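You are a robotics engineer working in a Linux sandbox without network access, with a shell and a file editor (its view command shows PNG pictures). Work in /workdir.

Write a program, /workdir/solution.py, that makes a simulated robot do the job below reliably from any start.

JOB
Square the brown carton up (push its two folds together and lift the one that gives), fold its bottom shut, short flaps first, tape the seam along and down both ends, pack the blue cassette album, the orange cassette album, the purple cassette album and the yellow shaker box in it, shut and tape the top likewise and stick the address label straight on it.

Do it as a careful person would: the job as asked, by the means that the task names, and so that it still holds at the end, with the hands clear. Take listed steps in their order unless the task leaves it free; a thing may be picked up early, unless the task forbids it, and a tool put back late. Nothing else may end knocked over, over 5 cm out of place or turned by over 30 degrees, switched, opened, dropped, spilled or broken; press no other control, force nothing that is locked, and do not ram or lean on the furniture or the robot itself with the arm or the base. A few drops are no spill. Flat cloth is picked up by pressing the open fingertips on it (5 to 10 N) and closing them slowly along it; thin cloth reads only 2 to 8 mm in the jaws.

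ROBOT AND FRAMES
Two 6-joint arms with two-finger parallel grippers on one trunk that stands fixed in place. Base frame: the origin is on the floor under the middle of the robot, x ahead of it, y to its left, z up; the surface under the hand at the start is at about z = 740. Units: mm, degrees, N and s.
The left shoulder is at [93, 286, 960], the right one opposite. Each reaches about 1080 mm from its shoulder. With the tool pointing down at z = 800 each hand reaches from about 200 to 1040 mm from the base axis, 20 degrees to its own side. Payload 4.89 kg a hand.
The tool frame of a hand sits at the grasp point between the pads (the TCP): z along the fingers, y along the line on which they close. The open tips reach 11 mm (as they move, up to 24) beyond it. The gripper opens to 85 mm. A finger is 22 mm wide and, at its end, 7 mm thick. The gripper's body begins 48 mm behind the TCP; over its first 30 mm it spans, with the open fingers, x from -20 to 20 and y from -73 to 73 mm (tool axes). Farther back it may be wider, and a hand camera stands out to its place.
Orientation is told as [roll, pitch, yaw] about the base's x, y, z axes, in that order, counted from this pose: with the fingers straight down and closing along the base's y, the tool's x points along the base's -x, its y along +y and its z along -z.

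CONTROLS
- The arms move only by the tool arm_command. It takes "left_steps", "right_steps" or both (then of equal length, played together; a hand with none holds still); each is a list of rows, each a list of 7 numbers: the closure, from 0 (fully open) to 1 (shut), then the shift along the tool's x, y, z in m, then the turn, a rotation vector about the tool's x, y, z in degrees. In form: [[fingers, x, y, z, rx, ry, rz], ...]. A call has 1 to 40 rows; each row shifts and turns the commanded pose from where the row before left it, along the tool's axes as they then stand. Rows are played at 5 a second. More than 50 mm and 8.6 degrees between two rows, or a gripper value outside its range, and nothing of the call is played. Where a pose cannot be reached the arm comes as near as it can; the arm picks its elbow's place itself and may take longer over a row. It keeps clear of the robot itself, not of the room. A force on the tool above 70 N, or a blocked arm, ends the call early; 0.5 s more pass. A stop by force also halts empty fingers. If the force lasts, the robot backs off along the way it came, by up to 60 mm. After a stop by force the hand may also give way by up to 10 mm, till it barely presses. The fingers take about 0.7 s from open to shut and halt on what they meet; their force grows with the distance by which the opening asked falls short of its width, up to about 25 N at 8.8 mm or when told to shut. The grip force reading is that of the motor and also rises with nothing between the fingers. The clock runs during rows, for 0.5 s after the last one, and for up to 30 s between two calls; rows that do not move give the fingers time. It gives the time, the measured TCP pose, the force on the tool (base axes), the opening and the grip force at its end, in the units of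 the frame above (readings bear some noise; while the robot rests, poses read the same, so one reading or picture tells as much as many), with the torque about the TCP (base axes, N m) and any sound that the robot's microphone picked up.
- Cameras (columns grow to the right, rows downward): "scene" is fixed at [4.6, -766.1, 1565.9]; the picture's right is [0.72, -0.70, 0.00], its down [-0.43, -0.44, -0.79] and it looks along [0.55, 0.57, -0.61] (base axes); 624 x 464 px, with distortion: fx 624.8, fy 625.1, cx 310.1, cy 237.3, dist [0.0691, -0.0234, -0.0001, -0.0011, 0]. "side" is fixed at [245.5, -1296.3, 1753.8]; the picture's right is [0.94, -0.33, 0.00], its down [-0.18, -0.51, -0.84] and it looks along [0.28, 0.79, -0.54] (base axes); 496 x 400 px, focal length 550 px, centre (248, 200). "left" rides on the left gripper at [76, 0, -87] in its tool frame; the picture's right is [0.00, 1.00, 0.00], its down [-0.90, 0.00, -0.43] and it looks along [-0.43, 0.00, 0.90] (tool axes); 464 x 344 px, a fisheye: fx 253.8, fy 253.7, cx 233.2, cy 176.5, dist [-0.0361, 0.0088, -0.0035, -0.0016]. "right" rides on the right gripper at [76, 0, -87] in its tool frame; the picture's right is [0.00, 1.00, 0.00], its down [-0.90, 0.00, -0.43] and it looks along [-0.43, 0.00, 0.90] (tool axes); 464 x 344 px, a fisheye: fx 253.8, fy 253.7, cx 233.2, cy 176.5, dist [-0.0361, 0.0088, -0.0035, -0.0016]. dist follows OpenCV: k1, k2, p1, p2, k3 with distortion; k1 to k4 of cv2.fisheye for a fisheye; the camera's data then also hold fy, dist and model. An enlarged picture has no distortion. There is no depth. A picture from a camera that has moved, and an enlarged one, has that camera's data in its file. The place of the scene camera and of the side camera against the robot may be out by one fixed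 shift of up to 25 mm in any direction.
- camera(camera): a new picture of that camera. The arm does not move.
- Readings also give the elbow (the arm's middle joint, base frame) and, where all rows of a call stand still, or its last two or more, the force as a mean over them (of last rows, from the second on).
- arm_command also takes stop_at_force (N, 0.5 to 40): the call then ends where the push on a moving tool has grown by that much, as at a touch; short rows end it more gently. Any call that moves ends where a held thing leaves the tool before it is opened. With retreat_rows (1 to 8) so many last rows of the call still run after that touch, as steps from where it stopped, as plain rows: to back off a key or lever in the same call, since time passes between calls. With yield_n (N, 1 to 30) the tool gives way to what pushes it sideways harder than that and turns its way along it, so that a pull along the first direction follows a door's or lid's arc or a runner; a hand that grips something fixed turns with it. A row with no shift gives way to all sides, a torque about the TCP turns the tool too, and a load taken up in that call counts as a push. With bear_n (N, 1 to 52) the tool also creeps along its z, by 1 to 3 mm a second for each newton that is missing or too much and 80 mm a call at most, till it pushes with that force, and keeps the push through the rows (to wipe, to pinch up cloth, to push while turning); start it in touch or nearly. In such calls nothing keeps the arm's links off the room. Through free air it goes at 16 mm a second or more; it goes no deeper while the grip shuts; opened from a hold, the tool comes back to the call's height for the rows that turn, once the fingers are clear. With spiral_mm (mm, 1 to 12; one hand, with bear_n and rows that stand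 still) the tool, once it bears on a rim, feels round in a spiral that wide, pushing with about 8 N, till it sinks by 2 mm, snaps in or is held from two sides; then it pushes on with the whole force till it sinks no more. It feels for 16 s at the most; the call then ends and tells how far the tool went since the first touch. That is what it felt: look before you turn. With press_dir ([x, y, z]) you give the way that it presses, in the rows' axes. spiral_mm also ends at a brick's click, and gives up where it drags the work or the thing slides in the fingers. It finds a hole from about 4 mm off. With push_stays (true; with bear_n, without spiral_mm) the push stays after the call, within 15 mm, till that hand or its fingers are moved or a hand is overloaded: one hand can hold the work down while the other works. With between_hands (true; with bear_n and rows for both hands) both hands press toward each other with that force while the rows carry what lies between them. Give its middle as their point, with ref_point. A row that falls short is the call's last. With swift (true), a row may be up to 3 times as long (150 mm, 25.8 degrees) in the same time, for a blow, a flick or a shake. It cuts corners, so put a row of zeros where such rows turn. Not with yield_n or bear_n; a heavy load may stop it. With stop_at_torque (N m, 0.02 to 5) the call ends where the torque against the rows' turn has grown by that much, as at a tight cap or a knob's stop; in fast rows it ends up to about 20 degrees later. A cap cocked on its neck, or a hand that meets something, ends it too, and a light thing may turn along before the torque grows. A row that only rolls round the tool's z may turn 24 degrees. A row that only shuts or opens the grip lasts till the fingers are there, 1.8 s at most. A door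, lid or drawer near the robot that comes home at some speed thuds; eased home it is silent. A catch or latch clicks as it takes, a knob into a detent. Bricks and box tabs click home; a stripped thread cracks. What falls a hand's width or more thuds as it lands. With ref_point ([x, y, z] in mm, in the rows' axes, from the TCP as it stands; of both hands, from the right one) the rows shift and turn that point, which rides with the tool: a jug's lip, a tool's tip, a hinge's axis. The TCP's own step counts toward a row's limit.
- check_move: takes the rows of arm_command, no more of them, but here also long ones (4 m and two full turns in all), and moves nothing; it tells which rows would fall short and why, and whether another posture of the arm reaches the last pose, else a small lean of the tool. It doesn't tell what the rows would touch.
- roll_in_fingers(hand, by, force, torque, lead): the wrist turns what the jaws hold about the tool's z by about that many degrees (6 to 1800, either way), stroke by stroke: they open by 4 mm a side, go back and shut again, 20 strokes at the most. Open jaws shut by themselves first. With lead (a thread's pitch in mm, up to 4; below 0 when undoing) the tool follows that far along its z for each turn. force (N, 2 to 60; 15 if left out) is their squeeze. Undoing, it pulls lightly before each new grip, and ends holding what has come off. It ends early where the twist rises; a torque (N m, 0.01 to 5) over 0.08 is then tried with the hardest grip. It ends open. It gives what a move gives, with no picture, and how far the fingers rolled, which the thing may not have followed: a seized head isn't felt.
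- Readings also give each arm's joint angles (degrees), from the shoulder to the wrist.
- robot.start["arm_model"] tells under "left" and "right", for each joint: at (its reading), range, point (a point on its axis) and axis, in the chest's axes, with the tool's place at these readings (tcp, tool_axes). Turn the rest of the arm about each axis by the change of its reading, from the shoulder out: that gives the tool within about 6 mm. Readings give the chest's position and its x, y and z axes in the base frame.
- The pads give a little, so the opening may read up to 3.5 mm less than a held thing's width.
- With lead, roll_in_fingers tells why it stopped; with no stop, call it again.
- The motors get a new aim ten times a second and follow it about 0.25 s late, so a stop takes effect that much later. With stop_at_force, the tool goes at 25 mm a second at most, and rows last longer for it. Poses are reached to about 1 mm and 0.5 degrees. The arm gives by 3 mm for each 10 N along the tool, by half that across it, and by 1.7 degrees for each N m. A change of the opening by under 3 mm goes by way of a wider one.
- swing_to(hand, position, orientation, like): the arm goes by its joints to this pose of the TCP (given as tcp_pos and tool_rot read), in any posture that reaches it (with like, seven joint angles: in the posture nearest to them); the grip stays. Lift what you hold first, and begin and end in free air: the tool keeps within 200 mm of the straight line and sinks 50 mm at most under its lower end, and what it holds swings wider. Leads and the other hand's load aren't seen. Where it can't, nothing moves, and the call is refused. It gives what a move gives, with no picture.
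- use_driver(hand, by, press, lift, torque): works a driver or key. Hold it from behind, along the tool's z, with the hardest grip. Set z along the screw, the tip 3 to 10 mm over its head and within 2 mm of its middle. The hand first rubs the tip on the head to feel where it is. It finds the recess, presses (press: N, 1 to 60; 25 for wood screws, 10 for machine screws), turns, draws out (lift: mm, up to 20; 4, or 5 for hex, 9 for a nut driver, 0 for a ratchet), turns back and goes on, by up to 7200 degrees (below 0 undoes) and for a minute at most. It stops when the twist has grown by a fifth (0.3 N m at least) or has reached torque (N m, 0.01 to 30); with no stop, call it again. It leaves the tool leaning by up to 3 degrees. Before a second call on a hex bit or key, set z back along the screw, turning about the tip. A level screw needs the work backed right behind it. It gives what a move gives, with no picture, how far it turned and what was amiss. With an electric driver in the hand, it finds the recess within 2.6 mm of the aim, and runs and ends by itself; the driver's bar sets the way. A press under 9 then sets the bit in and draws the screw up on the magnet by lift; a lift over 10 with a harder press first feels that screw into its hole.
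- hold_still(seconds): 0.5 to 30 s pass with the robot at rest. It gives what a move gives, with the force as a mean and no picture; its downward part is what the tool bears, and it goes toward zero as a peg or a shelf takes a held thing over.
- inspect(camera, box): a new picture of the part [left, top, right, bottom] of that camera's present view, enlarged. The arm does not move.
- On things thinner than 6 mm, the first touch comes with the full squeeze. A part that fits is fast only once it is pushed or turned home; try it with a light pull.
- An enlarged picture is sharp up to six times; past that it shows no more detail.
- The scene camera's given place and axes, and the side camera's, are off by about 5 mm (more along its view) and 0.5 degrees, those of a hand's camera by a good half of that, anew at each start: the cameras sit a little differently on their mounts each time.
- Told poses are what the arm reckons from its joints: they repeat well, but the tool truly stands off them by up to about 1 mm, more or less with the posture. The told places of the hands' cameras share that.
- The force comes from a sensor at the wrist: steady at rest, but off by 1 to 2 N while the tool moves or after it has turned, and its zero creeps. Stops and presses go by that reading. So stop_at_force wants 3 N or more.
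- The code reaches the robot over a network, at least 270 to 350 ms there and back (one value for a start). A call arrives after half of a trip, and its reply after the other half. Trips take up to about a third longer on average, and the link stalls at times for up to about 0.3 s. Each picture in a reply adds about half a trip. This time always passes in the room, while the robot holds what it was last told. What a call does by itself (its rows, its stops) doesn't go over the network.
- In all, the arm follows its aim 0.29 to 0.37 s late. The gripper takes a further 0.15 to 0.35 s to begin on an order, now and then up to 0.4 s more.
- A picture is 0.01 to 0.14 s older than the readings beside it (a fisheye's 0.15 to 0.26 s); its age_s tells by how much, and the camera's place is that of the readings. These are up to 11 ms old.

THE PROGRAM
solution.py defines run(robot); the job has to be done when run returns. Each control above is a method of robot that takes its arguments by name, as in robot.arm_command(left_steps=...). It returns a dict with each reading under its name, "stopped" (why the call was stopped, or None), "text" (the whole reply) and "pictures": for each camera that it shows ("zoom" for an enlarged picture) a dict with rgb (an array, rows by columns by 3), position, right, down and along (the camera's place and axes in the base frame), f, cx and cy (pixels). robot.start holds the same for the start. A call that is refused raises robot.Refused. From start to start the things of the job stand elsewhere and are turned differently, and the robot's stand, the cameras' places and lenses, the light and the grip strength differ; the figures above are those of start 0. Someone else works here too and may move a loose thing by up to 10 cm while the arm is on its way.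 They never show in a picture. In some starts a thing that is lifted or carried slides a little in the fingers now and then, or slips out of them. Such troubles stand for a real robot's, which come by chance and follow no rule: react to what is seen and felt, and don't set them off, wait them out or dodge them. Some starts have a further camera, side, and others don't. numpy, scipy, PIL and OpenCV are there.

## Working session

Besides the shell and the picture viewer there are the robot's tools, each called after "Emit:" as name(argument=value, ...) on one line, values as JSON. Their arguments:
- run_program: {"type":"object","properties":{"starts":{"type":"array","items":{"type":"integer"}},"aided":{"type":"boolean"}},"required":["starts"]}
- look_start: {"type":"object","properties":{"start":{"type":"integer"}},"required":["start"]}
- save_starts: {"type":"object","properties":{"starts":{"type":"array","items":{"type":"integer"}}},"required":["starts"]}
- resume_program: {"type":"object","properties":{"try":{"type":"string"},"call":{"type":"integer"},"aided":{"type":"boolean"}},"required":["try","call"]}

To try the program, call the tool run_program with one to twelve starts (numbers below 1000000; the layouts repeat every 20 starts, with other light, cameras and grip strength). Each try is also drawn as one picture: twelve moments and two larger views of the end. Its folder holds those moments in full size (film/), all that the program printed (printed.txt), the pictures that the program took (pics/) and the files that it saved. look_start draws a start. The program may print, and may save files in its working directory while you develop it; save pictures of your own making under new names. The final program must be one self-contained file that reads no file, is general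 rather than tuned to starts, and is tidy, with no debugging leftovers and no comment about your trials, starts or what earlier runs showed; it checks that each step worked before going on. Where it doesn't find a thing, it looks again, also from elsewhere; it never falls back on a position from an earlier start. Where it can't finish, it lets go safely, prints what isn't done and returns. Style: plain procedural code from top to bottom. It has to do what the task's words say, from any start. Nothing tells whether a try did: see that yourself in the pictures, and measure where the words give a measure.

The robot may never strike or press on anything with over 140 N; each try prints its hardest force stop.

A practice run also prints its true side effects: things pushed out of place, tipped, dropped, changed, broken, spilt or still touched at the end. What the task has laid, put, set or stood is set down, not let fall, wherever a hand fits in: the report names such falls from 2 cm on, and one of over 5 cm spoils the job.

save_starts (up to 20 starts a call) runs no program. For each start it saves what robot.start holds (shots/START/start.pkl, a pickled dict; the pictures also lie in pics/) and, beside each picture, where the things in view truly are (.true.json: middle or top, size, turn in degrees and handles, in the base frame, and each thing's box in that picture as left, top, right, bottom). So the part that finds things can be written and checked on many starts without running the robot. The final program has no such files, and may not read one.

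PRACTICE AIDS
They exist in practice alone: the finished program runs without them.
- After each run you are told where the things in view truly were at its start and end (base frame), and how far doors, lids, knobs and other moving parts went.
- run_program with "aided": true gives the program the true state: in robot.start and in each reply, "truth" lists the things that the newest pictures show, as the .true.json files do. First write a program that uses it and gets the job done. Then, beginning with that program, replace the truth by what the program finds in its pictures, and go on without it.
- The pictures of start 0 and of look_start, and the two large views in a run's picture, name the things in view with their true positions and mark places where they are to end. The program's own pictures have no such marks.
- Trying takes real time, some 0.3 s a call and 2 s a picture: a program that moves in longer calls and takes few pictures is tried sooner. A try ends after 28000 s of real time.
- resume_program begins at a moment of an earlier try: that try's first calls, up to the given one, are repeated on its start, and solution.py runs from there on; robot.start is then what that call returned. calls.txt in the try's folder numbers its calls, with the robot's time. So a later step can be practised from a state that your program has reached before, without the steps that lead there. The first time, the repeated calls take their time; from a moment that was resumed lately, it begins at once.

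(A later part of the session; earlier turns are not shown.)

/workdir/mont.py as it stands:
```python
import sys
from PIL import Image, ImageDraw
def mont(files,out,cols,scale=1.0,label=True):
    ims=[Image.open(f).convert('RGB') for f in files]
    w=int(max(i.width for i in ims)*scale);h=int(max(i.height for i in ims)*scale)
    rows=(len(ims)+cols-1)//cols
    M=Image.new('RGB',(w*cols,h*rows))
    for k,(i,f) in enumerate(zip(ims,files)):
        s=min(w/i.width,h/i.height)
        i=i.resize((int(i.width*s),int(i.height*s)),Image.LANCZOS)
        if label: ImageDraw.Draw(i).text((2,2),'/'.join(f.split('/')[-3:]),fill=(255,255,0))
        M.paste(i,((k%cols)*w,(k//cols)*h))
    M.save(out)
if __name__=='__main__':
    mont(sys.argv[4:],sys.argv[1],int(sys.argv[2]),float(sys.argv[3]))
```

Emit:
run_program(starts=[2,3,13], aided=true)

```text
start 2: the program ran to its end; ended at 216 s after 85 calls; force stops 0; side effects: to gun is still touched; to carton back bottom is still touched; to carton front bottom is still touched; picture: runs/042_start2/film.png
truly, at the start (base frame, mm): brown carton middle [623.0, 153.0, 742.0], turned -95.0 degrees; blue cassette album middle [748.0, 418.0, 780.0], turned 82.0 degrees; brown carton inside top [582.0, 156.0, 821.0], turned -95.0 degrees; orange cassette album middle [675.0, 425.0, 780.0], turned 84.0 degrees; purple cassette album middle [601.0, 432.0, 780.0], turned 86.0 degrees; yellow shaker box middle [827.0, 420.0, 778.0], turned 88.0 degrees; address label middle [558.0, -251.0, 819.0], turned -87.0 degrees; brown carton back bottom flap middle [523.0, 5.0, 751.0], turned to 0.0 degrees (shut 90.0, open 0.0); brown carton back wall middle [611.0, -2.0, 751.0], turned to 178.0 degrees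 (shut 90.0, open 0.0); label feeder middle [584.0, -250.0, 781.0], turned -87.0 degrees; brown carton back top flap middle [698.0, -9.0, 751.0], turned to 0.0 degrees (shut 90.0, open 0.0); brown carton front bottom flap middle [536.0, 160.0, 742.0], turned to 0.0 degrees (shut 90.0, open 0.0); brown carton left bottom flap middle [543.0, 197.0, 748.0], turned to 0.0 degrees (shut 90.0, open 0.0); order tray middle [709.0, 422.0, 746.0], turned 84.0 degrees; brown carton left wall middle [627.0, 190.0, 748.0], turned to 2.0 degrees (shut 90.0, open 0.0); brown carton front top flap middle [711.0, 145.0, 742.0], turned to 0.0 degrees (shut 90.0, open 0.0)
truly, at the end (base frame, mm): brown carton middle [586.0, 11.0, 866.0], turned -27.0 degrees; blue cassette album middle [748.0, 418.0, 780.0], turned 82.0 degrees; brown carton inside top [622.0, 82.0, 909.0], turned -27.0 degrees; orange cassette album middle [675.0, 425.0, 780.0], turned 84.0 degrees; purple cassette album middle [601.0, 432.0, 780.0], turned 86.0 degrees; yellow shaker box middle [827.0, 420.0, 778.0], turned 88.0 degrees; address label middle [558.0, -251.0, 819.0], turned -87.0 degrees; brown carton left bottom flap middle [554.0, 115.0, 911.0], turned to 89.7 degrees (shut 90.0, open 0.0); red tape gun middle [644.0, -384.0, 773.0], turned 3.0 degrees; brown carton left wall middle [519.0, 134.0, 866.0], turned to 88.6 degrees (shut 90.0, open 0.0); brown carton front bottom flap middle [604.0, 46.0, 915.0], turned to 90.0 degrees (shut 90.0, open 0.0); brown carton back bottom flap middle [643.0, 116.0, 916.0], turned to 87.9 degrees (shut 90.0, open 0.0); packing tray middle [647.0, -319.0, 744.0], turned -87.0 degrees; brown carton back wall middle [661.0, 151.0, 866.0], turned to 91.4 degrees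 (shut 90.0, open 0.0); brown carton right bottom flap middle [693.0, 47.0, 911.0], turned to 89.7 degrees (shut 90.0, open 0.0); brown carton left top flap middle [519.0, 134.0, 783.0], turned to 0.1 degrees (shut 90.0, open 0.0)
truly, parts that move: brown carton back bottom flap turns from 90 (shut) to 0 (open) degrees: 0 at the start, -1.5 to 90 on the way, 87.9 at the end; brown carton back wall turns from 90 (shut) to 0 (open) degrees: 178 at the start, 58.9 to 178 on the way, 91.4 at the end; brown carton back top flap turns from 90 (shut) to 0 (open) degrees: 0 at the start, 0 to 2.3 on the way, 1.7 at the end; brown carton front bottom flap turns from 90 (shut) to 0 (open) degrees: 0 at the start, -5.3 to 90.2 on the way, 90 at the end; brown carton left bottom flap turns from 90 (shut) to 0 (open) degrees: 0 at the start, 0 to 90.1 on the way, 89.7 at the end; brown carton left wall turns from 90 (shut) to 0 (open) degrees: 2 at the start, 2 to 121.1 on the way, 88.6 at the end; brown carton front top flap turns from 90 (shut) to 0 (open) degrees: 0 at the start, 0 to 2.4 on the way, 2 at the end; brown carton left top flap turns from 90 (shut) to 0 (open) degrees: 0 at the start, 0 to 0.1 on the way, 0.1 at the end
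FAIL after call 85 KeyError('right_opening') ['run:1104', 'tape:909', 'grasp_gun:821', 'g:1158', 'see_grasp:787', 'opening:112']
calls 85 clock None

start 3: the program ran to its end; ended at 300 s after 120 calls; force stops 0; side effects: to gun is still touched; to carton back bottom is still touched; to carton front bottom is still touched; picture: runs/042_start3/film.png
truly, at the start (base frame, mm): brown carton middle [678.0, 125.0, 742.0], turned -92.0 degrees; blue cassette album middle [730.0, 383.0, 780.0], turned -7.0 degrees; brown carton inside top [636.0, 127.0, 821.0], turned -92.0 degrees; orange cassette album middle [736.0, 457.0, 780.0], turned -5.0 degrees; purple cassette album middle [742.0, 531.0, 780.0], turned -3.0 degrees; yellow shaker box middle [733.0, 305.0, 778.0], turned -1.0 degrees; address label middle [616.0, -229.0, 819.0], turned -89.0 degrees; brown carton back bottom flap middle [584.0, -26.0, 751.0], turned to 0.0 degrees (shut 90.0, open 0.0); brown carton back wall middle [671.0, -29.0, 751.0], turned to 178.0 degrees (shut 90.0, open 0.0); label feeder middle [642.0, -228.0, 781.0], turned -89.0 degrees; brown carton back top flap middle [759.0, -33.0, 751.0], turned to 0.0 degrees (shut 90.0, open 0.0); order tray middle [733.0, 423.0, 746.0], turned -5.0 degrees; brown carton front bottom flap middle [590.0, 129.0, 742.0], turned to 0.0 degrees (shut 90.0, open 0.0); brown carton left bottom flap middle [596.0, 166.0, 748.0], turned to 0.0 degrees (shut 90.0, open 0.0); brown carton left wall middle [679.0, 163.0, 748.0], turned to 2.0 degrees (shut 90.0, open 0.0); brown carton front top flap middle [765.0, 122.0, 742.0], turned to 0.0 degrees (shut 90.0, open 0.0)
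truly, at the end (base frame, mm): brown carton middle [590.0, 14.0, 866.0], turned -27.0 degrees; blue cassette album middle [723.0, 414.0, 780.0], turned -7.0 degrees; brown carton inside top [626.0, 84.0, 909.0], turned -27.0 degrees; orange cassette album middle [730.0, 488.0, 780.0], turned -6.0 degrees; purple cassette album middle [737.0, 561.0, 780.0], turned -4.0 degrees; yellow shaker box middle [725.0, 335.0, 778.0], turned -1.0 degrees; address label middle [616.0, -229.0, 819.0], turned -89.0 degrees; brown carton left bottom flap middle [559.0, 117.0, 911.0], turned to 89.7 degrees (shut 90.0, open 0.0); red tape gun middle [698.0, -364.0, 773.0], turned 1.0 degrees; brown carton left wall middle [524.0, 137.0, 866.0], turned to 88.0 degrees (shut 90.0, open 0.0); brown carton front bottom flap middle [608.0, 49.0, 915.0], turned to 90.0 degrees (shut 90.0, open 0.0); brown carton back bottom flap middle [649.0, 118.0, 916.0], turned to 87.8 degrees (shut 90.0, open 0.0); packing tray middle [703.0, -299.0, 744.0], turned -89.0 degrees; brown carton back wall middle [667.0, 153.0, 866.0], turned to 92.0 degrees (shut 90.0, open 0.0); brown carton right bottom flap middle [698.0, 49.0, 911.0], turned to 89.7 degrees (shut 90.0, open 0.0); brown carton left top flap middle [524.0, 137.0, 783.0], turned to 0.0 degrees (shut 90.0, open 0.0)
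truly, parts that move: brown carton back bottom flap turns from 90 (shut) to 0 (open) degrees: 0 at the start, -1.5 to 90.1 on the way, 87.8 at the end; brown carton back wall turns from 90 (shut) to 0 (open) degrees: 178 at the start, 59.6 to 178 on the way, 92 at the end; brown carton back top flap turns from 90 (shut) to 0 (open) degrees: 0 at the start, 0 to 1.4 on the way, 0.9 at the end; brown carton front bottom flap turns from 90 (shut) to 0 (open) degrees: 0 at the start, -5.5 to 90 on the way, 90 at the end; brown carton left bottom flap turns from 90 (shut) to 0 (open) degrees: 0 at the start, -1.2 to 90.1 on the way, 89.7 at the end; brown carton left wall turns from 90 (shut) to 0 (open) degrees: 2 at the start, 2 to 120.4 on the way, 88 at the end; brown carton front top flap turns from 90 (shut) to 0 (open) degrees: 0 at the start, 0 to 2.3 on the way, 1.9 at the end; brown carton left top flap turns from 90 (shut) to 0 (open) degrees: 0 at the start, 0 to 0 on the way, 0 at the end
FAIL after call 120 KeyError('right_opening') ['run:1104', 'tape:909', 'grasp_gun:821', 'g:1158', 'see_grasp:787', 'opening:112']
calls 120 clock None

start 13: the program ran to its end; ended at 205 s after 74 calls; force stops 0; side effects: to gun is still touched; to carton back bottom is still touched; to carton front bottom is still touched; picture: runs/042_start13/film.png
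truly, at the start (base frame, mm): brown carton middle [515.0, 160.0, 742.0], turned -90.0 degrees; blue cassette album middle [474.0, 419.0, 780.0], turned -97.0 degrees; brown carton inside top [473.0, 160.0, 821.0], turned -90.0 degrees; orange cassette album middle [548.0, 412.0, 780.0], turned -95.0 degrees; purple cassette album middle [622.0, 406.0, 780.0], turned -93.0 degrees; yellow shaker box middle [396.0, 415.0, 778.0], turned -91.0 degrees; address label middle [432.0, -219.0, 819.0], turned -93.0 degrees; brown carton back wall middle [516.0, 5.0, 751.0], turned to 178.0 degrees (shut 90.0, open 0.0); brown carton back top flap middle [603.0, 5.0, 751.0], turned to 0.0 degrees (shut 90.0, open 0.0); brown carton right wall middle [516.0, -33.0, 744.0], turned to 2.0 degrees (shut 90.0, open 0.0); brown carton right top flap middle [600.0, -32.0, 744.0], turned to -0.0 degrees (shut 90.0, open 0.0); brown carton front top flap middle [603.0, 160.0, 742.0], turned to 0.0 degrees (shut 90.0, open 0.0); brown carton left wall middle [515.0, 197.0, 748.0], turned to 2.0 degrees (shut 90.0, open 0.0); brown carton left top flap middle [599.0, 198.0, 748.0], turned to 0.0 degrees (shut 90.0, open 0.0); brown carton back bottom flap middle [428.0, 5.0, 751.0], turned to 0.0 degrees (shut 90.0, open 0.0); brown carton right bottom flap middle [432.0, -33.0, 744.0], turned to -0.0 degrees (shut 90.0, open 0.0)
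truly, at the end (base frame, mm): brown carton middle [495.0, -22.0, 866.0], turned -26.0 degrees; blue cassette album middle [474.0, 419.0, 780.0], turned -97.0 degrees; brown carton inside top [530.0, 49.0, 909.0], turned -26.0 degrees; orange cassette album middle [548.0, 412.0, 780.0], turned -95.0 degrees; purple cassette album middle [622.0, 406.0, 780.0], turned -93.0 degrees; yellow shaker box middle [396.0, 415.0, 778.0], turned -91.0 degrees; address label middle [432.0, -219.0, 819.0], turned -93.0 degrees; brown carton left bottom flap middle [460.0, 84.0, 911.0], turned to 89.7 degrees (shut 90.0, open 0.0); red tape gun middle [503.0, -361.0, 773.0], turned -3.0 degrees; brown carton left wall middle [425.0, 101.0, 866.0], turned to 89.8 degrees (shut 90.0, open 0.0); brown carton front bottom flap middle [512.0, 14.0, 915.0], turned to 89.3 degrees (shut 90.0, open 0.0); brown carton back bottom flap middle [548.0, 85.0, 916.0], turned to 88.0 degrees (shut 90.0, open 0.0); packing tray middle [513.0, -295.0, 744.0], turned -93.0 degrees; brown carton back wall middle [565.0, 120.0, 866.0], turned to 90.2 degrees (shut 90.0, open 0.0); brown carton right bottom flap middle [599.0, 15.0, 911.0], turned to 89.7 degrees (shut 90.0, open 0.0); brown carton left top flap middle [425.0, 101.0, 783.0], turned to 0.0 degrees (shut 90.0, open 0.0)
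truly, parts that move: brown carton back wall turns from 90 (shut) to 0 (open) degrees: 178 at the start, 59.2 to 178 on the way, 90.2 at the end; brown carton back top flap turns from 90 (shut) to 0 (open) degrees: 0 at the start, 0 to 2.2 on the way, 1.1 at the end; brown carton right wall turns from 90 (shut) to 0 (open) degrees: 2 at the start, 2 to 120.8 on the way, 89.9 at the end; brown carton right top flap turns from 90 (shut) to 0 (open) degrees: -0 at the start, -0 to -0 on the way, -0 at the end; brown carton front top flap turns from 90 (shut) to 0 (open) degrees: 0 at the start, 0 to 2.1 on the way, 1.8 at the end; brown carton left wall turns from 90 (shut) to 0 (open) degrees: 2 at the start, 2 to 120.8 on the way, 89.8 at the end; brown carton left top flap turns from 90 (shut) to 0 (open) degrees: 0 at the start, 0 to 0 on the way, 0 at the end; brown carton back bottom flap turns from 90 (shut) to 0 (open) degrees: 0 at the start, -0.2 to 90 on the way, 88 at the end
FAIL after call 74 KeyError('right_opening') ['run:1104', 'tape:909', 'grasp_gun:821', 'g:1158', 'see_grasp:787', 'opening:112']
calls 74 clock None
```

```bash
cd /workdir; cut -c1-170 runs/042_start3/log.txt | grep -v ' pic ' | sed -n 7,100p | grep -vE 'find_flat|press:' | head -62; for s in 2 13; do grep -E 'LOC|ROOMY|WORK|open_carton|stopped' runs/042_start$s/log.txt | cut -c1-170; done
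```

```text
   MOUNT {'left': array([-0.7, -1.3, -2.6,  0.1,  0.2, -0.2]), 'right': array([-1.3,  0.5, -3.4, -0.3, -0. ,  0.2])}
   LOC blue album ok [729.7 382.6] -7.0 s0.36 q0.95 err [-0.3 -0.4] 0.0 
   LOC orange album ok [735.8 456.8] -4.9 s0.47 q0.96 err [-0.2 -0.2] 0.1 
   LOC purple album ok [741.9 530.2] -3.0 s0.27 q0.79 err [-0.1 -0.8] 0.0 
   LOC yellow shaker ok [733.1 303.9] -0.6 s0.72 q0.99 err [ 0.1 -1.1] 0.4 
   LOC flat carton ok [674.6  47.3] -92.3 s0.81 q0.82 err [-0.7 -0.8] -0.3 
   LOC label ok [ 615.4 -229.4] 1.1 s0.38 q0.95 err [-0.6 -0.4] 0.1 
   LOC tape gun ok [ 605.5 -386.2] 1.4 s0.46 q0.86 err [ 0.5 -2.2] 0.4 
== after call 20 line 1099 ['square_up:625']
   LOC flat carton ok [673.5  47.2] -92.7 s0.74 q0.73 err [-1.8 -0.8] -0.7 
   ROOMY_PLACE (array([670.5,  65.2, 748. ]), array([ 0.4, -0.9,  0. ]))
25 45s slide_flat:576<square_up:628 l[680 167 775] F[ 4.7  1.8 -9.1] o85.2 r[668 -74 775] F[-3.4  2.1  2.8] o85.2
26 47s slide_flat:578<square_up:628 l[679 167 762] F[ 3.9  2.5 -5.4] o85.2 r[669 -73 763] F[-5.   1.4 10.3] o85.6
30 54s slide_flat:580<square_up:628 l[628 176 760] F[ 6.7 -2.1  0.6] o86.0 r[713 -47 763] F[-8.9  0.9 12. ] o86.0
31 56s slide_flat:581<square_up:628 l[626 177 800] F[ 3.5  1.4 -7.6] o85.2 r[714 -47 799] F[-3.7  2.2  3.2] o85.2
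   LOC flat carton ok [669.8  60.1] -70.5 s0.86 q0.69 err [-0.2 -1.1] 0.5 
   ROOMY_PLACE (array([612.8,  75.1, 748. ]), array([ 0.7, -0.7,  0. ]))
36 71s slide_flat:576<square_up:628 l[630 174 775] F[ 3.7  1.7 -7.1] o85.2 r[709 -54 775] F[-4.3  2.6  3.7] o85.2
37 72s slide_flat:578<square_up:628 l[631 174 761] F[ 3.   2.3 -3.7] o85.2 r[710 -54 763] F[-5.2  1.3 10.3] o85.6
41 80s slide_flat:580<square_up:628 l[533 162 760] F[ 7.4 -0.2  2.4] o86.4 r[696 -12 763] F[-2.9  1.5 12.9] o86.0
42 82s slide_flat:581<square_up:628 l[531 163 800] F[ 2.2  1.1 -5.8] o85.2 r[695 -13 799] F[-4.7  2.2  3.4] o85.2
   LOC flat carton ok [619.6  74.4] -47.3 s0.77 q0.68 err [-0.9 -2.2] -0.3 
   ROOMY_PLACE (array([619.6,  74.4, 748. ]), array([ 0.7, -0.7,  0. ]))
47 98s open_carton:605<square_up:632 l[478 229 787] F[ 2.5  0.6 -4.9] o50.4 r[761 -78 787] F[-4.2  2.5  3.6] o50.4
48 101s open_carton:607<square_up:632 l[478 229 762] F[ 0.   0.1 -0.1] o50.4 r[761 -78 762] F[-0.2  0.1  0.6] o50.0
49 103s open_carton:609<square_up:632 l[483 223 762] F[-17.7  22.    6.2] o50.4 r[758 -75 764] F[ 17.5 -18.7  -0.4] o50.4
50 112s open_carton:616<square_up:632 l[556 143 938] F[-1.9  1.1 -1.3] o50.4 r[712 -26 900] F[ 1.7 -1.4 -0.4] o50.4
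51 118s open_carton:616<square_up:632 l[508 197 824] F[-0.4  0.6 -0.2] o50.4 r[742 -58 874] F[-0.1  0.4 -0.2] o50.4
52 121s open_carton:617<square_up:632 l[484 222 824] F[ 0.1  0.  -0.2] o50.4 r[766 -84 874] F[-0.1  0.  -0.5] o50.4
53 128s square_up:634 l[ 659  111 1081] F[-5.5 -1.  10.4] o85.2 r[ 518 -400 1089] F[ 4.2 -1.7 -4.4] o85.2
   LOC flat carton NONE [666.4 108.2] -46.3 s0.37 q0.31 err [28.9 54.6] 0.7 
   LOC opened carton NONE [634.   60.9] -46.7 s0.66 q0.44 err [-0.   3.9] 0.3 bb0 bt0 bw118 ft0 lb0 lt0 lw62 rb0 rt-0 rw62
57 134s find:481<square_up:636 l[ 673   74 1082] F[-2.4 -0.1  5.4] o85.2
   LOC opened carton NONE [631.7  59.2] -45.4 s0.68 q0.43 err [-2.3  2.2] 1.6 bb0 bt0 bw118 lb0 lt0 lw62 rb0 rt-0 rw62
60 139s find:481<square_up:636 l[ 616   74 1089] F[-2.6 -1.   4.7] o85.2
   LOC opened carton NONE [628.2  59.2] -45.2 s0.59 q0.53 err [-5.8  2.2] 1.8 bb0 bt0 bw118 lb0 lt0 lw62 rb0 rt-0 rw62
63 145s find:481<square_up:636 l[ 643   93 1254] F[-2.4 -0.4  5.2] o85.2
   LOC opened carton ok [632.6  57.5] -46.6 s0.60 q0.59 err [-1.4  0.5] 0.4 bb0 bt0 bw118
66 151s find:481<square_up:636 l[ 687   58 1082] F[-2.3 -0.3  5.7] o85.2
   LOC opened carton NONE [627.1  58.5] -47.1 s0.78 q0.54 err [-6.9  1.5] -0.1 bb0 bt0 bw118 lb0 lt0 lw62 rb0 rt-0 rw62
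69 157s find:481<square_up:636 l[ 593  -32 1191] F[-1.2 -1.3  5.2] o85.2
   LOC opened carton ok [628.3  51.7] -44.4 s0.64 q0.60 err [-5.7 -5.3] 2.6 bb0 bt0 bw118 rb0 rt-0 rw62
72 163s find:481<square_up:636 l[ 682   52 1081] F[-2.4 -0.5  5.6] o85.2
   LOC opened carton NONE [627.2  58.3] -47.0 s0.78 q0.53 err [-6.8  1.3] -0.0 bb0 bt0 bw118 lb0 lt0 lw62 rb0 rt-0 rw62
75 168s find:481<square_up:636 l[ 625  163 1186] F[-4.  -0.1  4.7] o85.2
   LOC opened carton ok [630.9  60.1] -46.5 s0.63 q0.57 err [-3.1  3.1] 0.5 bb0 bt0 bw118 lb0 lt0 lw62
78 174s find:481<square_up:636 l[ 684   60 1082] F[-2.2 -0.4  5.7] o85.2
   LOC opened carton ok [627.5  58.2] -47.1 s0.78 q0.57 err [-6.5  1.2] -0.1 bb0 bt0 bw118 lb0 lt0 lw62 rb0 rt-0 rw62
   WORK_PLACE (array([630.,  80., 740.]), array([-0.9,  0.5,  0. ]))
== after call 80 line 1101 ['stand_up:673']
81 181s stand_up:673 l[402  21 858] F[-2.3 -3.3  6.6] o51.2 r[ 561 -151  858] F[ 4.2 -2.6 -4.5] o51.2
82 183s stand_up:674 l[448  84 813] F[-2.6 -3.8  6.6] o51.2 r[607 -90 818] F[-0.8 -1.2 10.9] o51.2
83 185s pinch_flaps:650<stand_up:675 l[449  83 816] F[-0.7 -3.6 13.7] o3.6 r[607 -89 815] F[ 1.4 -0.8  6.3] o3.6
84 187s stand_up:677 l[457  74 860] F[-2.6 -4.3  6.6] o3.6 r[617 -99 860] F[ 2.7  0.  -5.9] o3.6
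85 194s stand_up:678 l[ 625  197 1030] F[-1.9 -1.3  5.6] o3.6 r[ 626  -37 1030] F[ 3.9 -1.3 -3.9] o3.6
86 200s stand_up:679 l[ 626  196 1030] F[-2.1 -0.9  5.4] o3.6 r[ 626  -37 1030] F[ 3.8 -1.4 -4.2] o3.6
87 202s stand_up:680 l[625 197 987] F[-1.8  0.2 13.3] o3.6 r[626 -37 987] F[ 4.3 -1.6  7.9] o3.6
88 204s release_flaps:657<stand_up:681 l[625 197 987] F[-1.7  0.   6.5] o34.0 r[627 -36 987] F[ 3.5 -2.3 -3.1] o34.0
89 206s release_flaps:658<stand_up:681 l[ 626  197 1063] F[-1.9 -0.2  5.7] o34.0 r[ 626  -37 1062] F[ 3.5 -2.5 -3.7] o34.0
== after call 89 line 1102 ['carry_by_flaps:691']
90 210s carry_by_flaps:691 l[ 630  197 1039] F[-2.8 -1.   5.1] o42.8 r[ 631  -37 1038] F[ 4.4 -2.2 -3.7] o42.8
91 212s carry_by_flaps:692 l[631 197 986] F[-2.3 -0.7  5.2] o42.8 r[631 -37 984] F[ 4.3 -2.2 -4.2] o42.8
   LOC blue album ok [749.1 418.1] 82.3 s0.59 q0.96 err [1.1 0.1] 0.3 
   LOC orange album ok [675.3 425.6] 84.6 s0.54 q0.98 err [0.3 0.6] 0.6 
   LOC purple album ok [601.7 432.8] 86.5 s0.49 q0.95 err [0.7 0.8] 0.5 
   LOC yellow shaker ok [827.8 420.4] -2.0 s0.73 q0.98 err [0.8 0.4] 0.0 
   LOC flat carton ok [617.4  75.3] -94.8 s0.84 q0.86 err [ 1.1 -1. ] 0.2 
   LOC label ok [ 557.5 -251.4] 3.1 s0.45 q0.95 err [-0.5 -0.4] 0.1 
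   LOC tape gun ok [ 551.9 -407.3] 3.0 s0.40 q0.84 err [ 0.9 -0.3] 0.0 
   LOC flat carton ok [617.6  74.5] -95.3 s0.86 q0.75 err [ 1.3 -1.8] -0.3 
   ROOMY_PLACE (array([623.6,  74.5, 748. ]), array([-0.1, -1. ,  0. ]))
   LOC flat carton ok [623.1  74.7] -95.3 s0.88 q0.74 err [ 0.8 -1.6] -0.3 
   ROOMY_PLACE (array([623.1,  74.7, 748. ]), array([-0.1, -1. ,  0. ]))
36 66s open_carton:605<square_up:632 l[642 282 788] F[ 2.9 -2.2  4.4] o50.3 r[ 604 -133  787] F[2.4 1.  2.7] o50.3
37 69s open_carton:607<square_up:632 l[642 282 762] F[1.  0.6 0.7] o50.3 r[ 604 -133  762] F[0.4 0.2 0.4] o50.3
38 71s open_carton:609<square_up:632 l[642 278 763] F[ 4.2 30.   0.9] o50.3 r[ 605 -127  762] F[ -3.4 -31.8   2.2] o50.3
39 80s open_carton:616<square_up:632 l[632 167 939] F[ 1.3  0.9 -0.9] o50.3 r[610 -61 900] F[-0.4 -2.1  0.6] o50.3
40 86s open_carton:616<square_up:632 l[638 239 824] F[0.4 0.7 0.1] o50.3 r[ 607 -105  873] F[-0.1 -0.8  0.5] o50.3
41 88s open_carton:617<square_up:632 l[641 274 825] F[-0.1  1.1  0.4] o50.3 r[ 604 -139  874] F[ 0.4 -0.3  0. ] o50.3
   LOC flat carton NONE [561.  53.] -95.2 s0.37 q0.28 err [-58.3   6.7] -0.2 
   LOC opened carton ok [623.1  56.2] -94.4 s0.69 q0.59 err [3.1 4.2] 0.6 bb0 bt0 bw117 ft-0 lb0 lt0 lw63 rb0 rt-0 rw63
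   WORK_PLACE (array([630.,  80., 740.]), array([-0.9,  0.5,  0. ]))
   LOC open bottom ok [629.4  80. ] 153.1 s0.83 q0.79 err [-0.1  1. ] -0.9 bb-1 bt0 bw92 fb-1 lb-0 lw88 rb-0 rw88
   LOC shut bottom ok [620.7  82.1] 152.8 s0.67 q0.77 err [-2.3  1.1] -0.2 bb88 bt2 bw91 fb90 ft2 lb90 lt0 lw89 rb90
   LOC tape gun ok [ 551.3 -407.3] 2.9 s0.64 q1.00  
   LOC blue album ok [474.6 417.8] 83.1 s0.57 q0.95 err [ 0.6 -1.2] 0.1 
   LOC orange album ok [548.1 411.9] 85.3 s0.52 q0.98 err [ 0.1 -0.1] 0.3 
   LOC purple album ok [621.5 405.5] 87.3 s0.52 q0.98 err [-0.5 -0.5] 0.3 
   LOC yellow shaker ok [396.5 414.2] -0.4 s0.68 q0.97 err [ 0.5 -0.8] 0.6 
   LOC flat carton ok [516.2  81.8] -89.8 s0.84 q0.92 err [ 1.2 -1.2] 0.2 
   LOC label ok [ 431.9 -218.8] -3.1 s0.44 q0.96 err [-0.1  0.2] -0.1 
   LOC tape gun ok [ 410.2 -374.6] -2.6 s0.54 q0.85 err [ 2.2 -1.6] 0.4 
   LOC flat carton ok [516.1  81. ] -90.2 s0.81 q0.82 err [ 1.1 -2. ] -0.2 
   ROOMY_PLACE (array([516.1,  81. , 748. ]), array([-0., -1.,  0.]))
25 48s open_carton:605<square_up:632 l[516 290 787] F[ 4.9 -1.4  4.6] o50.4 r[ 515 -128  788] F[-0.7 -6.7 -0.7] o50.0
26 51s open_carton:607<square_up:632 l[516 290 762] F[ 0.5 -0.6 -0.6] o50.4 r[ 515 -128  763] F[0.5 0.2 0.1] o50.0
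27 53s open_carton:609<square_up:632 l[516 284 763] F[-0.4 34.1  1. ] o50.4 r[ 515 -122  763] F[ -1.4 -32.    3.1] o50.4
28 62s open_carton:616<square_up:632 l[516 174 939] F[ 0.5  1.4 -1.9] o50.4 r[516 -56 901] F[-0.1 -2.2  1.1] o50.4
29 69s open_carton:616<square_up:632 l[516 247 824] F[-0.6  0.1 -0.7] o50.4 r[515 -99 874] F[ 0.2 -0.3  0.2] o50.4
30 71s open_carton:617<square_up:632 l[516 282 824] F[-0.3  0.1 -0.8] o50.4 r[ 515 -134  874] F[ 0.8  0.8 -0.6] o50.0
   LOC flat carton NONE [460.7  52.3] -89.8 s0.39 q0.43 err [-54.3   0.3] 0.2 
   LOC opened carton ok [520.8  63.5] -90.0 s0.59 q0.58 err [5.8 5.5] -0.0 bb0 bt0 bw118 lt0 lw62 rb-0 rt-0 rw62
   WORK_PLACE (array([550.,  70., 740.]), array([-0.9,  0.5,  0. ]))
   LOC open bottom ok [536.5  44.9] 153.8 s0.78 q0.79 err [-0.5 -2.1] -0.2 bb1 bt1 bw92 fb-1 lb-0 lw88 rb-1 rw88
   LOC shut bottom ok [528.3  49.5] 153.6 s0.66 q0.78 err [-1.7  0.5] -0.4 bb88 bt1 bw90 fb90 ft2 lb90 lt0 lw90 rb90
   LOC tape gun ok [ 409.5 -373.2] -3.3 s0.79 q1.00  
```

```bash
cd /workdir; cut -c1-150 runs/042_start13/log.txt | grep -v ' pic ' | sed -n '/stand_up/,$p' | head -40; python3 mont.py /tmp/m.png 3 1 runs/042_start{3,2,13}/bench.png $(ls runs/042_start3/pics/*left.png | sed -n '7,9p')
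```

```text
== after call 34 line 1101 ['stand_up:673']
35 85s stand_up:673 l[350 183 881] F[-3.8  0.3 -5.9] o51.1 r[350 -50 881] F[1.9 8.3 1.2] o51.1
36 87s stand_up:674 l[405 202 813] F[-2.7  0.6 -6.1] o51.1 r[405 -30 813] F[1.2 8.8 1.5] o51.1
37 89s pinch_flaps:650<stand_up:675 l[405 203 816] F[-3.6  1.   3.9] o3.6 r[405 -30 815] F[-0.6  9.   4.4] o3.6
38 91s stand_up:677 l[404 190 860] F[-3.7  0.6 -7.6] o3.6 r[406 -43 861] F[1.9 6.5 0.8] o3.6
39 96s stand_up:678 l[ 544  187 1030] F[-6.3  2.1 -4.2] o3.6 r[ 545  -47 1030] F[-0.7  6.6 -1.5] o3.6
40 102s stand_up:679 l[ 544  187 1030] F[-6.1  3.2 -4.1] o3.6 r[ 546  -47 1030] F[ 0.1  5.9 -1.7] o3.6
41 104s stand_up:680 l[544 187 984] F[-6.4  2.8 -1.4] o3.6 r[545 -48 984] F[-1.5  6.6 -0.2] o3.6
42 106s release_flaps:657<stand_up:681 l[544 187 983] F[-6.5  1.9 -3.6] o34.0 r[545 -48 983] F[-0.6  6.7 -1.4] o34.0
43 108s release_flaps:658<stand_up:681 l[ 544  187 1064] F[-6.1  2.  -3.1] o34.0 r[ 546  -48 1064] F[ 0.1  8.1 -0.9] o34.0
== after call 43 line 1102 ['carry_by_flaps:691']
44 112s carry_by_flaps:691 l[ 549  186 1039] F[-5.   1.4 -5.3] o42.8 r[ 550  -48 1039] F[1.1 6.7 0.5] o42.8
45 114s carry_by_flaps:692 l[549 186 984] F[-4.5  0.7 -5.8] o42.8 r[550 -47 985] F[1.5 6.7 1.2] o42.8
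46 116s pinch_flaps:650<carry_by_flaps:693 l[549 186 985] F[-4.3  1.5 -5.1] o3.6 r[550 -47 985] F[0.8 6.1 0.6] o3.6
47 121s carry_by_flaps:694 l[ 446  125 1010] F[-5.7  0.9 -8.6] o3.6 r[ 653   15 1009] F[-3.3  2.8 -1.2] o3.6
48 123s carry_by_flaps:695 l[446 124 986] F[-5.3  0.4 -8.7] o3.6 r[653  15 985] F[-2.8  4.6  0.4] o3.6
49 124s release_flaps:657<carry_by_flaps:696 l[446 124 985] F[-8.6  1.6 -8.5] o34.0 r[654  14 985] F[0.2 2.1 0. ] o34.0
50 126s release_flaps:658<carry_by_flaps:696 l[ 446  124 1065] F[-8.9  2.4 -8.8] o34.0 r[ 654   15 1065] F[ 0.5  1.9 -0.6] o34.0
== after call 50 line 1103 ['shut:760']
51 131s shut:760 r[ 519 -400 1090] F[0.7 6.1 0.4] o85.2
52 136s find:481<find_carton:496 l[ 574  117 1122] F[-9.   2.3 -8.4] o85.2
   LOC open bottom ok [536.5  44.9] 153.8 s0.78 q0.79 err [-0.5 -2.1] -0.2 bb1 bt1 bw92 fb-1 lb-0 lw88 rb-1 rw88
55 143s fold_flaps:733<shut:762 l[ 379   93 1031] F[-2.4  0.5 -6. ] o0.0 r[ 613  -21 1022] F[0.9 2.6 0.5] o85.2
56 149s fold_flaps:734<shut:762 l[445  60 939] F[-4.4  2.4  0.9] o0.0 r[524  23 927] F[2.9 0.7 4.9] o85.6
57 154s fold_flaps:740<shut:762 l[584 145 992] F[ 1.4  0.6 -2. ] o85.2
58 158s fold_flaps:743<shut:762 l[550  73 931] F[-1.6 -2.   6.5] o85.6
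59 161s fold_flaps:746<shut:762 r[525 -72 994] F[0.4 3.  0.2] o85.2
60 165s fold_flaps:747<shut:762 r[560   0 931] F[2.6 6.3 6.9] o85.2
61 170s fold_flaps:751<shut:762 l[467  78 992] F[-2.3  1.  -5.6] o85.2
62 172s fold_flaps:753<shut:762 l[468  78 930] F[-0.5  0.   3.8] o86.3
63 174s press:233<fold_flaps:754 l[468  78 930] F[-0.6 -0.2  6.6] o86.8
64 176s fold_flaps:755<shut:762 r[ 537  -48 1036] F[ 0.5  3.2 -0.6] o85.2
65 183s find:481<find_carton:496 r[ 514   -5 1085] F[ 1.1 16.4  1. ] o85.2
   LOC shut bottom ok [528.3  49.5] 153.6 s0.66 q0.78 err [-1.7  0.5] -0.4 bb88 bt1 bw90 fb90 ft2 lb90 lt0 lw90 rb90
== after call 67 line 1104 ['tape:909']
68 190s find:481<grasp_gun:816 r[ 407 -428  988] F[ 0.7 14.5  1.2] o85.2
   LOC tape gun ok [ 409.5 -373.2] -3.3 s0.79 q1.00  
71 198s grasp_gun:818<tape:909 r[ 460 -376  825] F[ 1.3 18.2  1.5] o55.2
72 202s grasp_gun:819<tape:909 r[ 459 -376  776] F[ 0.   1.1 -0.1] o55.2
73 204s grasp_gun:820<tape:909 r[ 459 -376  775] F[0.7 0.6 0.1] o22.0
```

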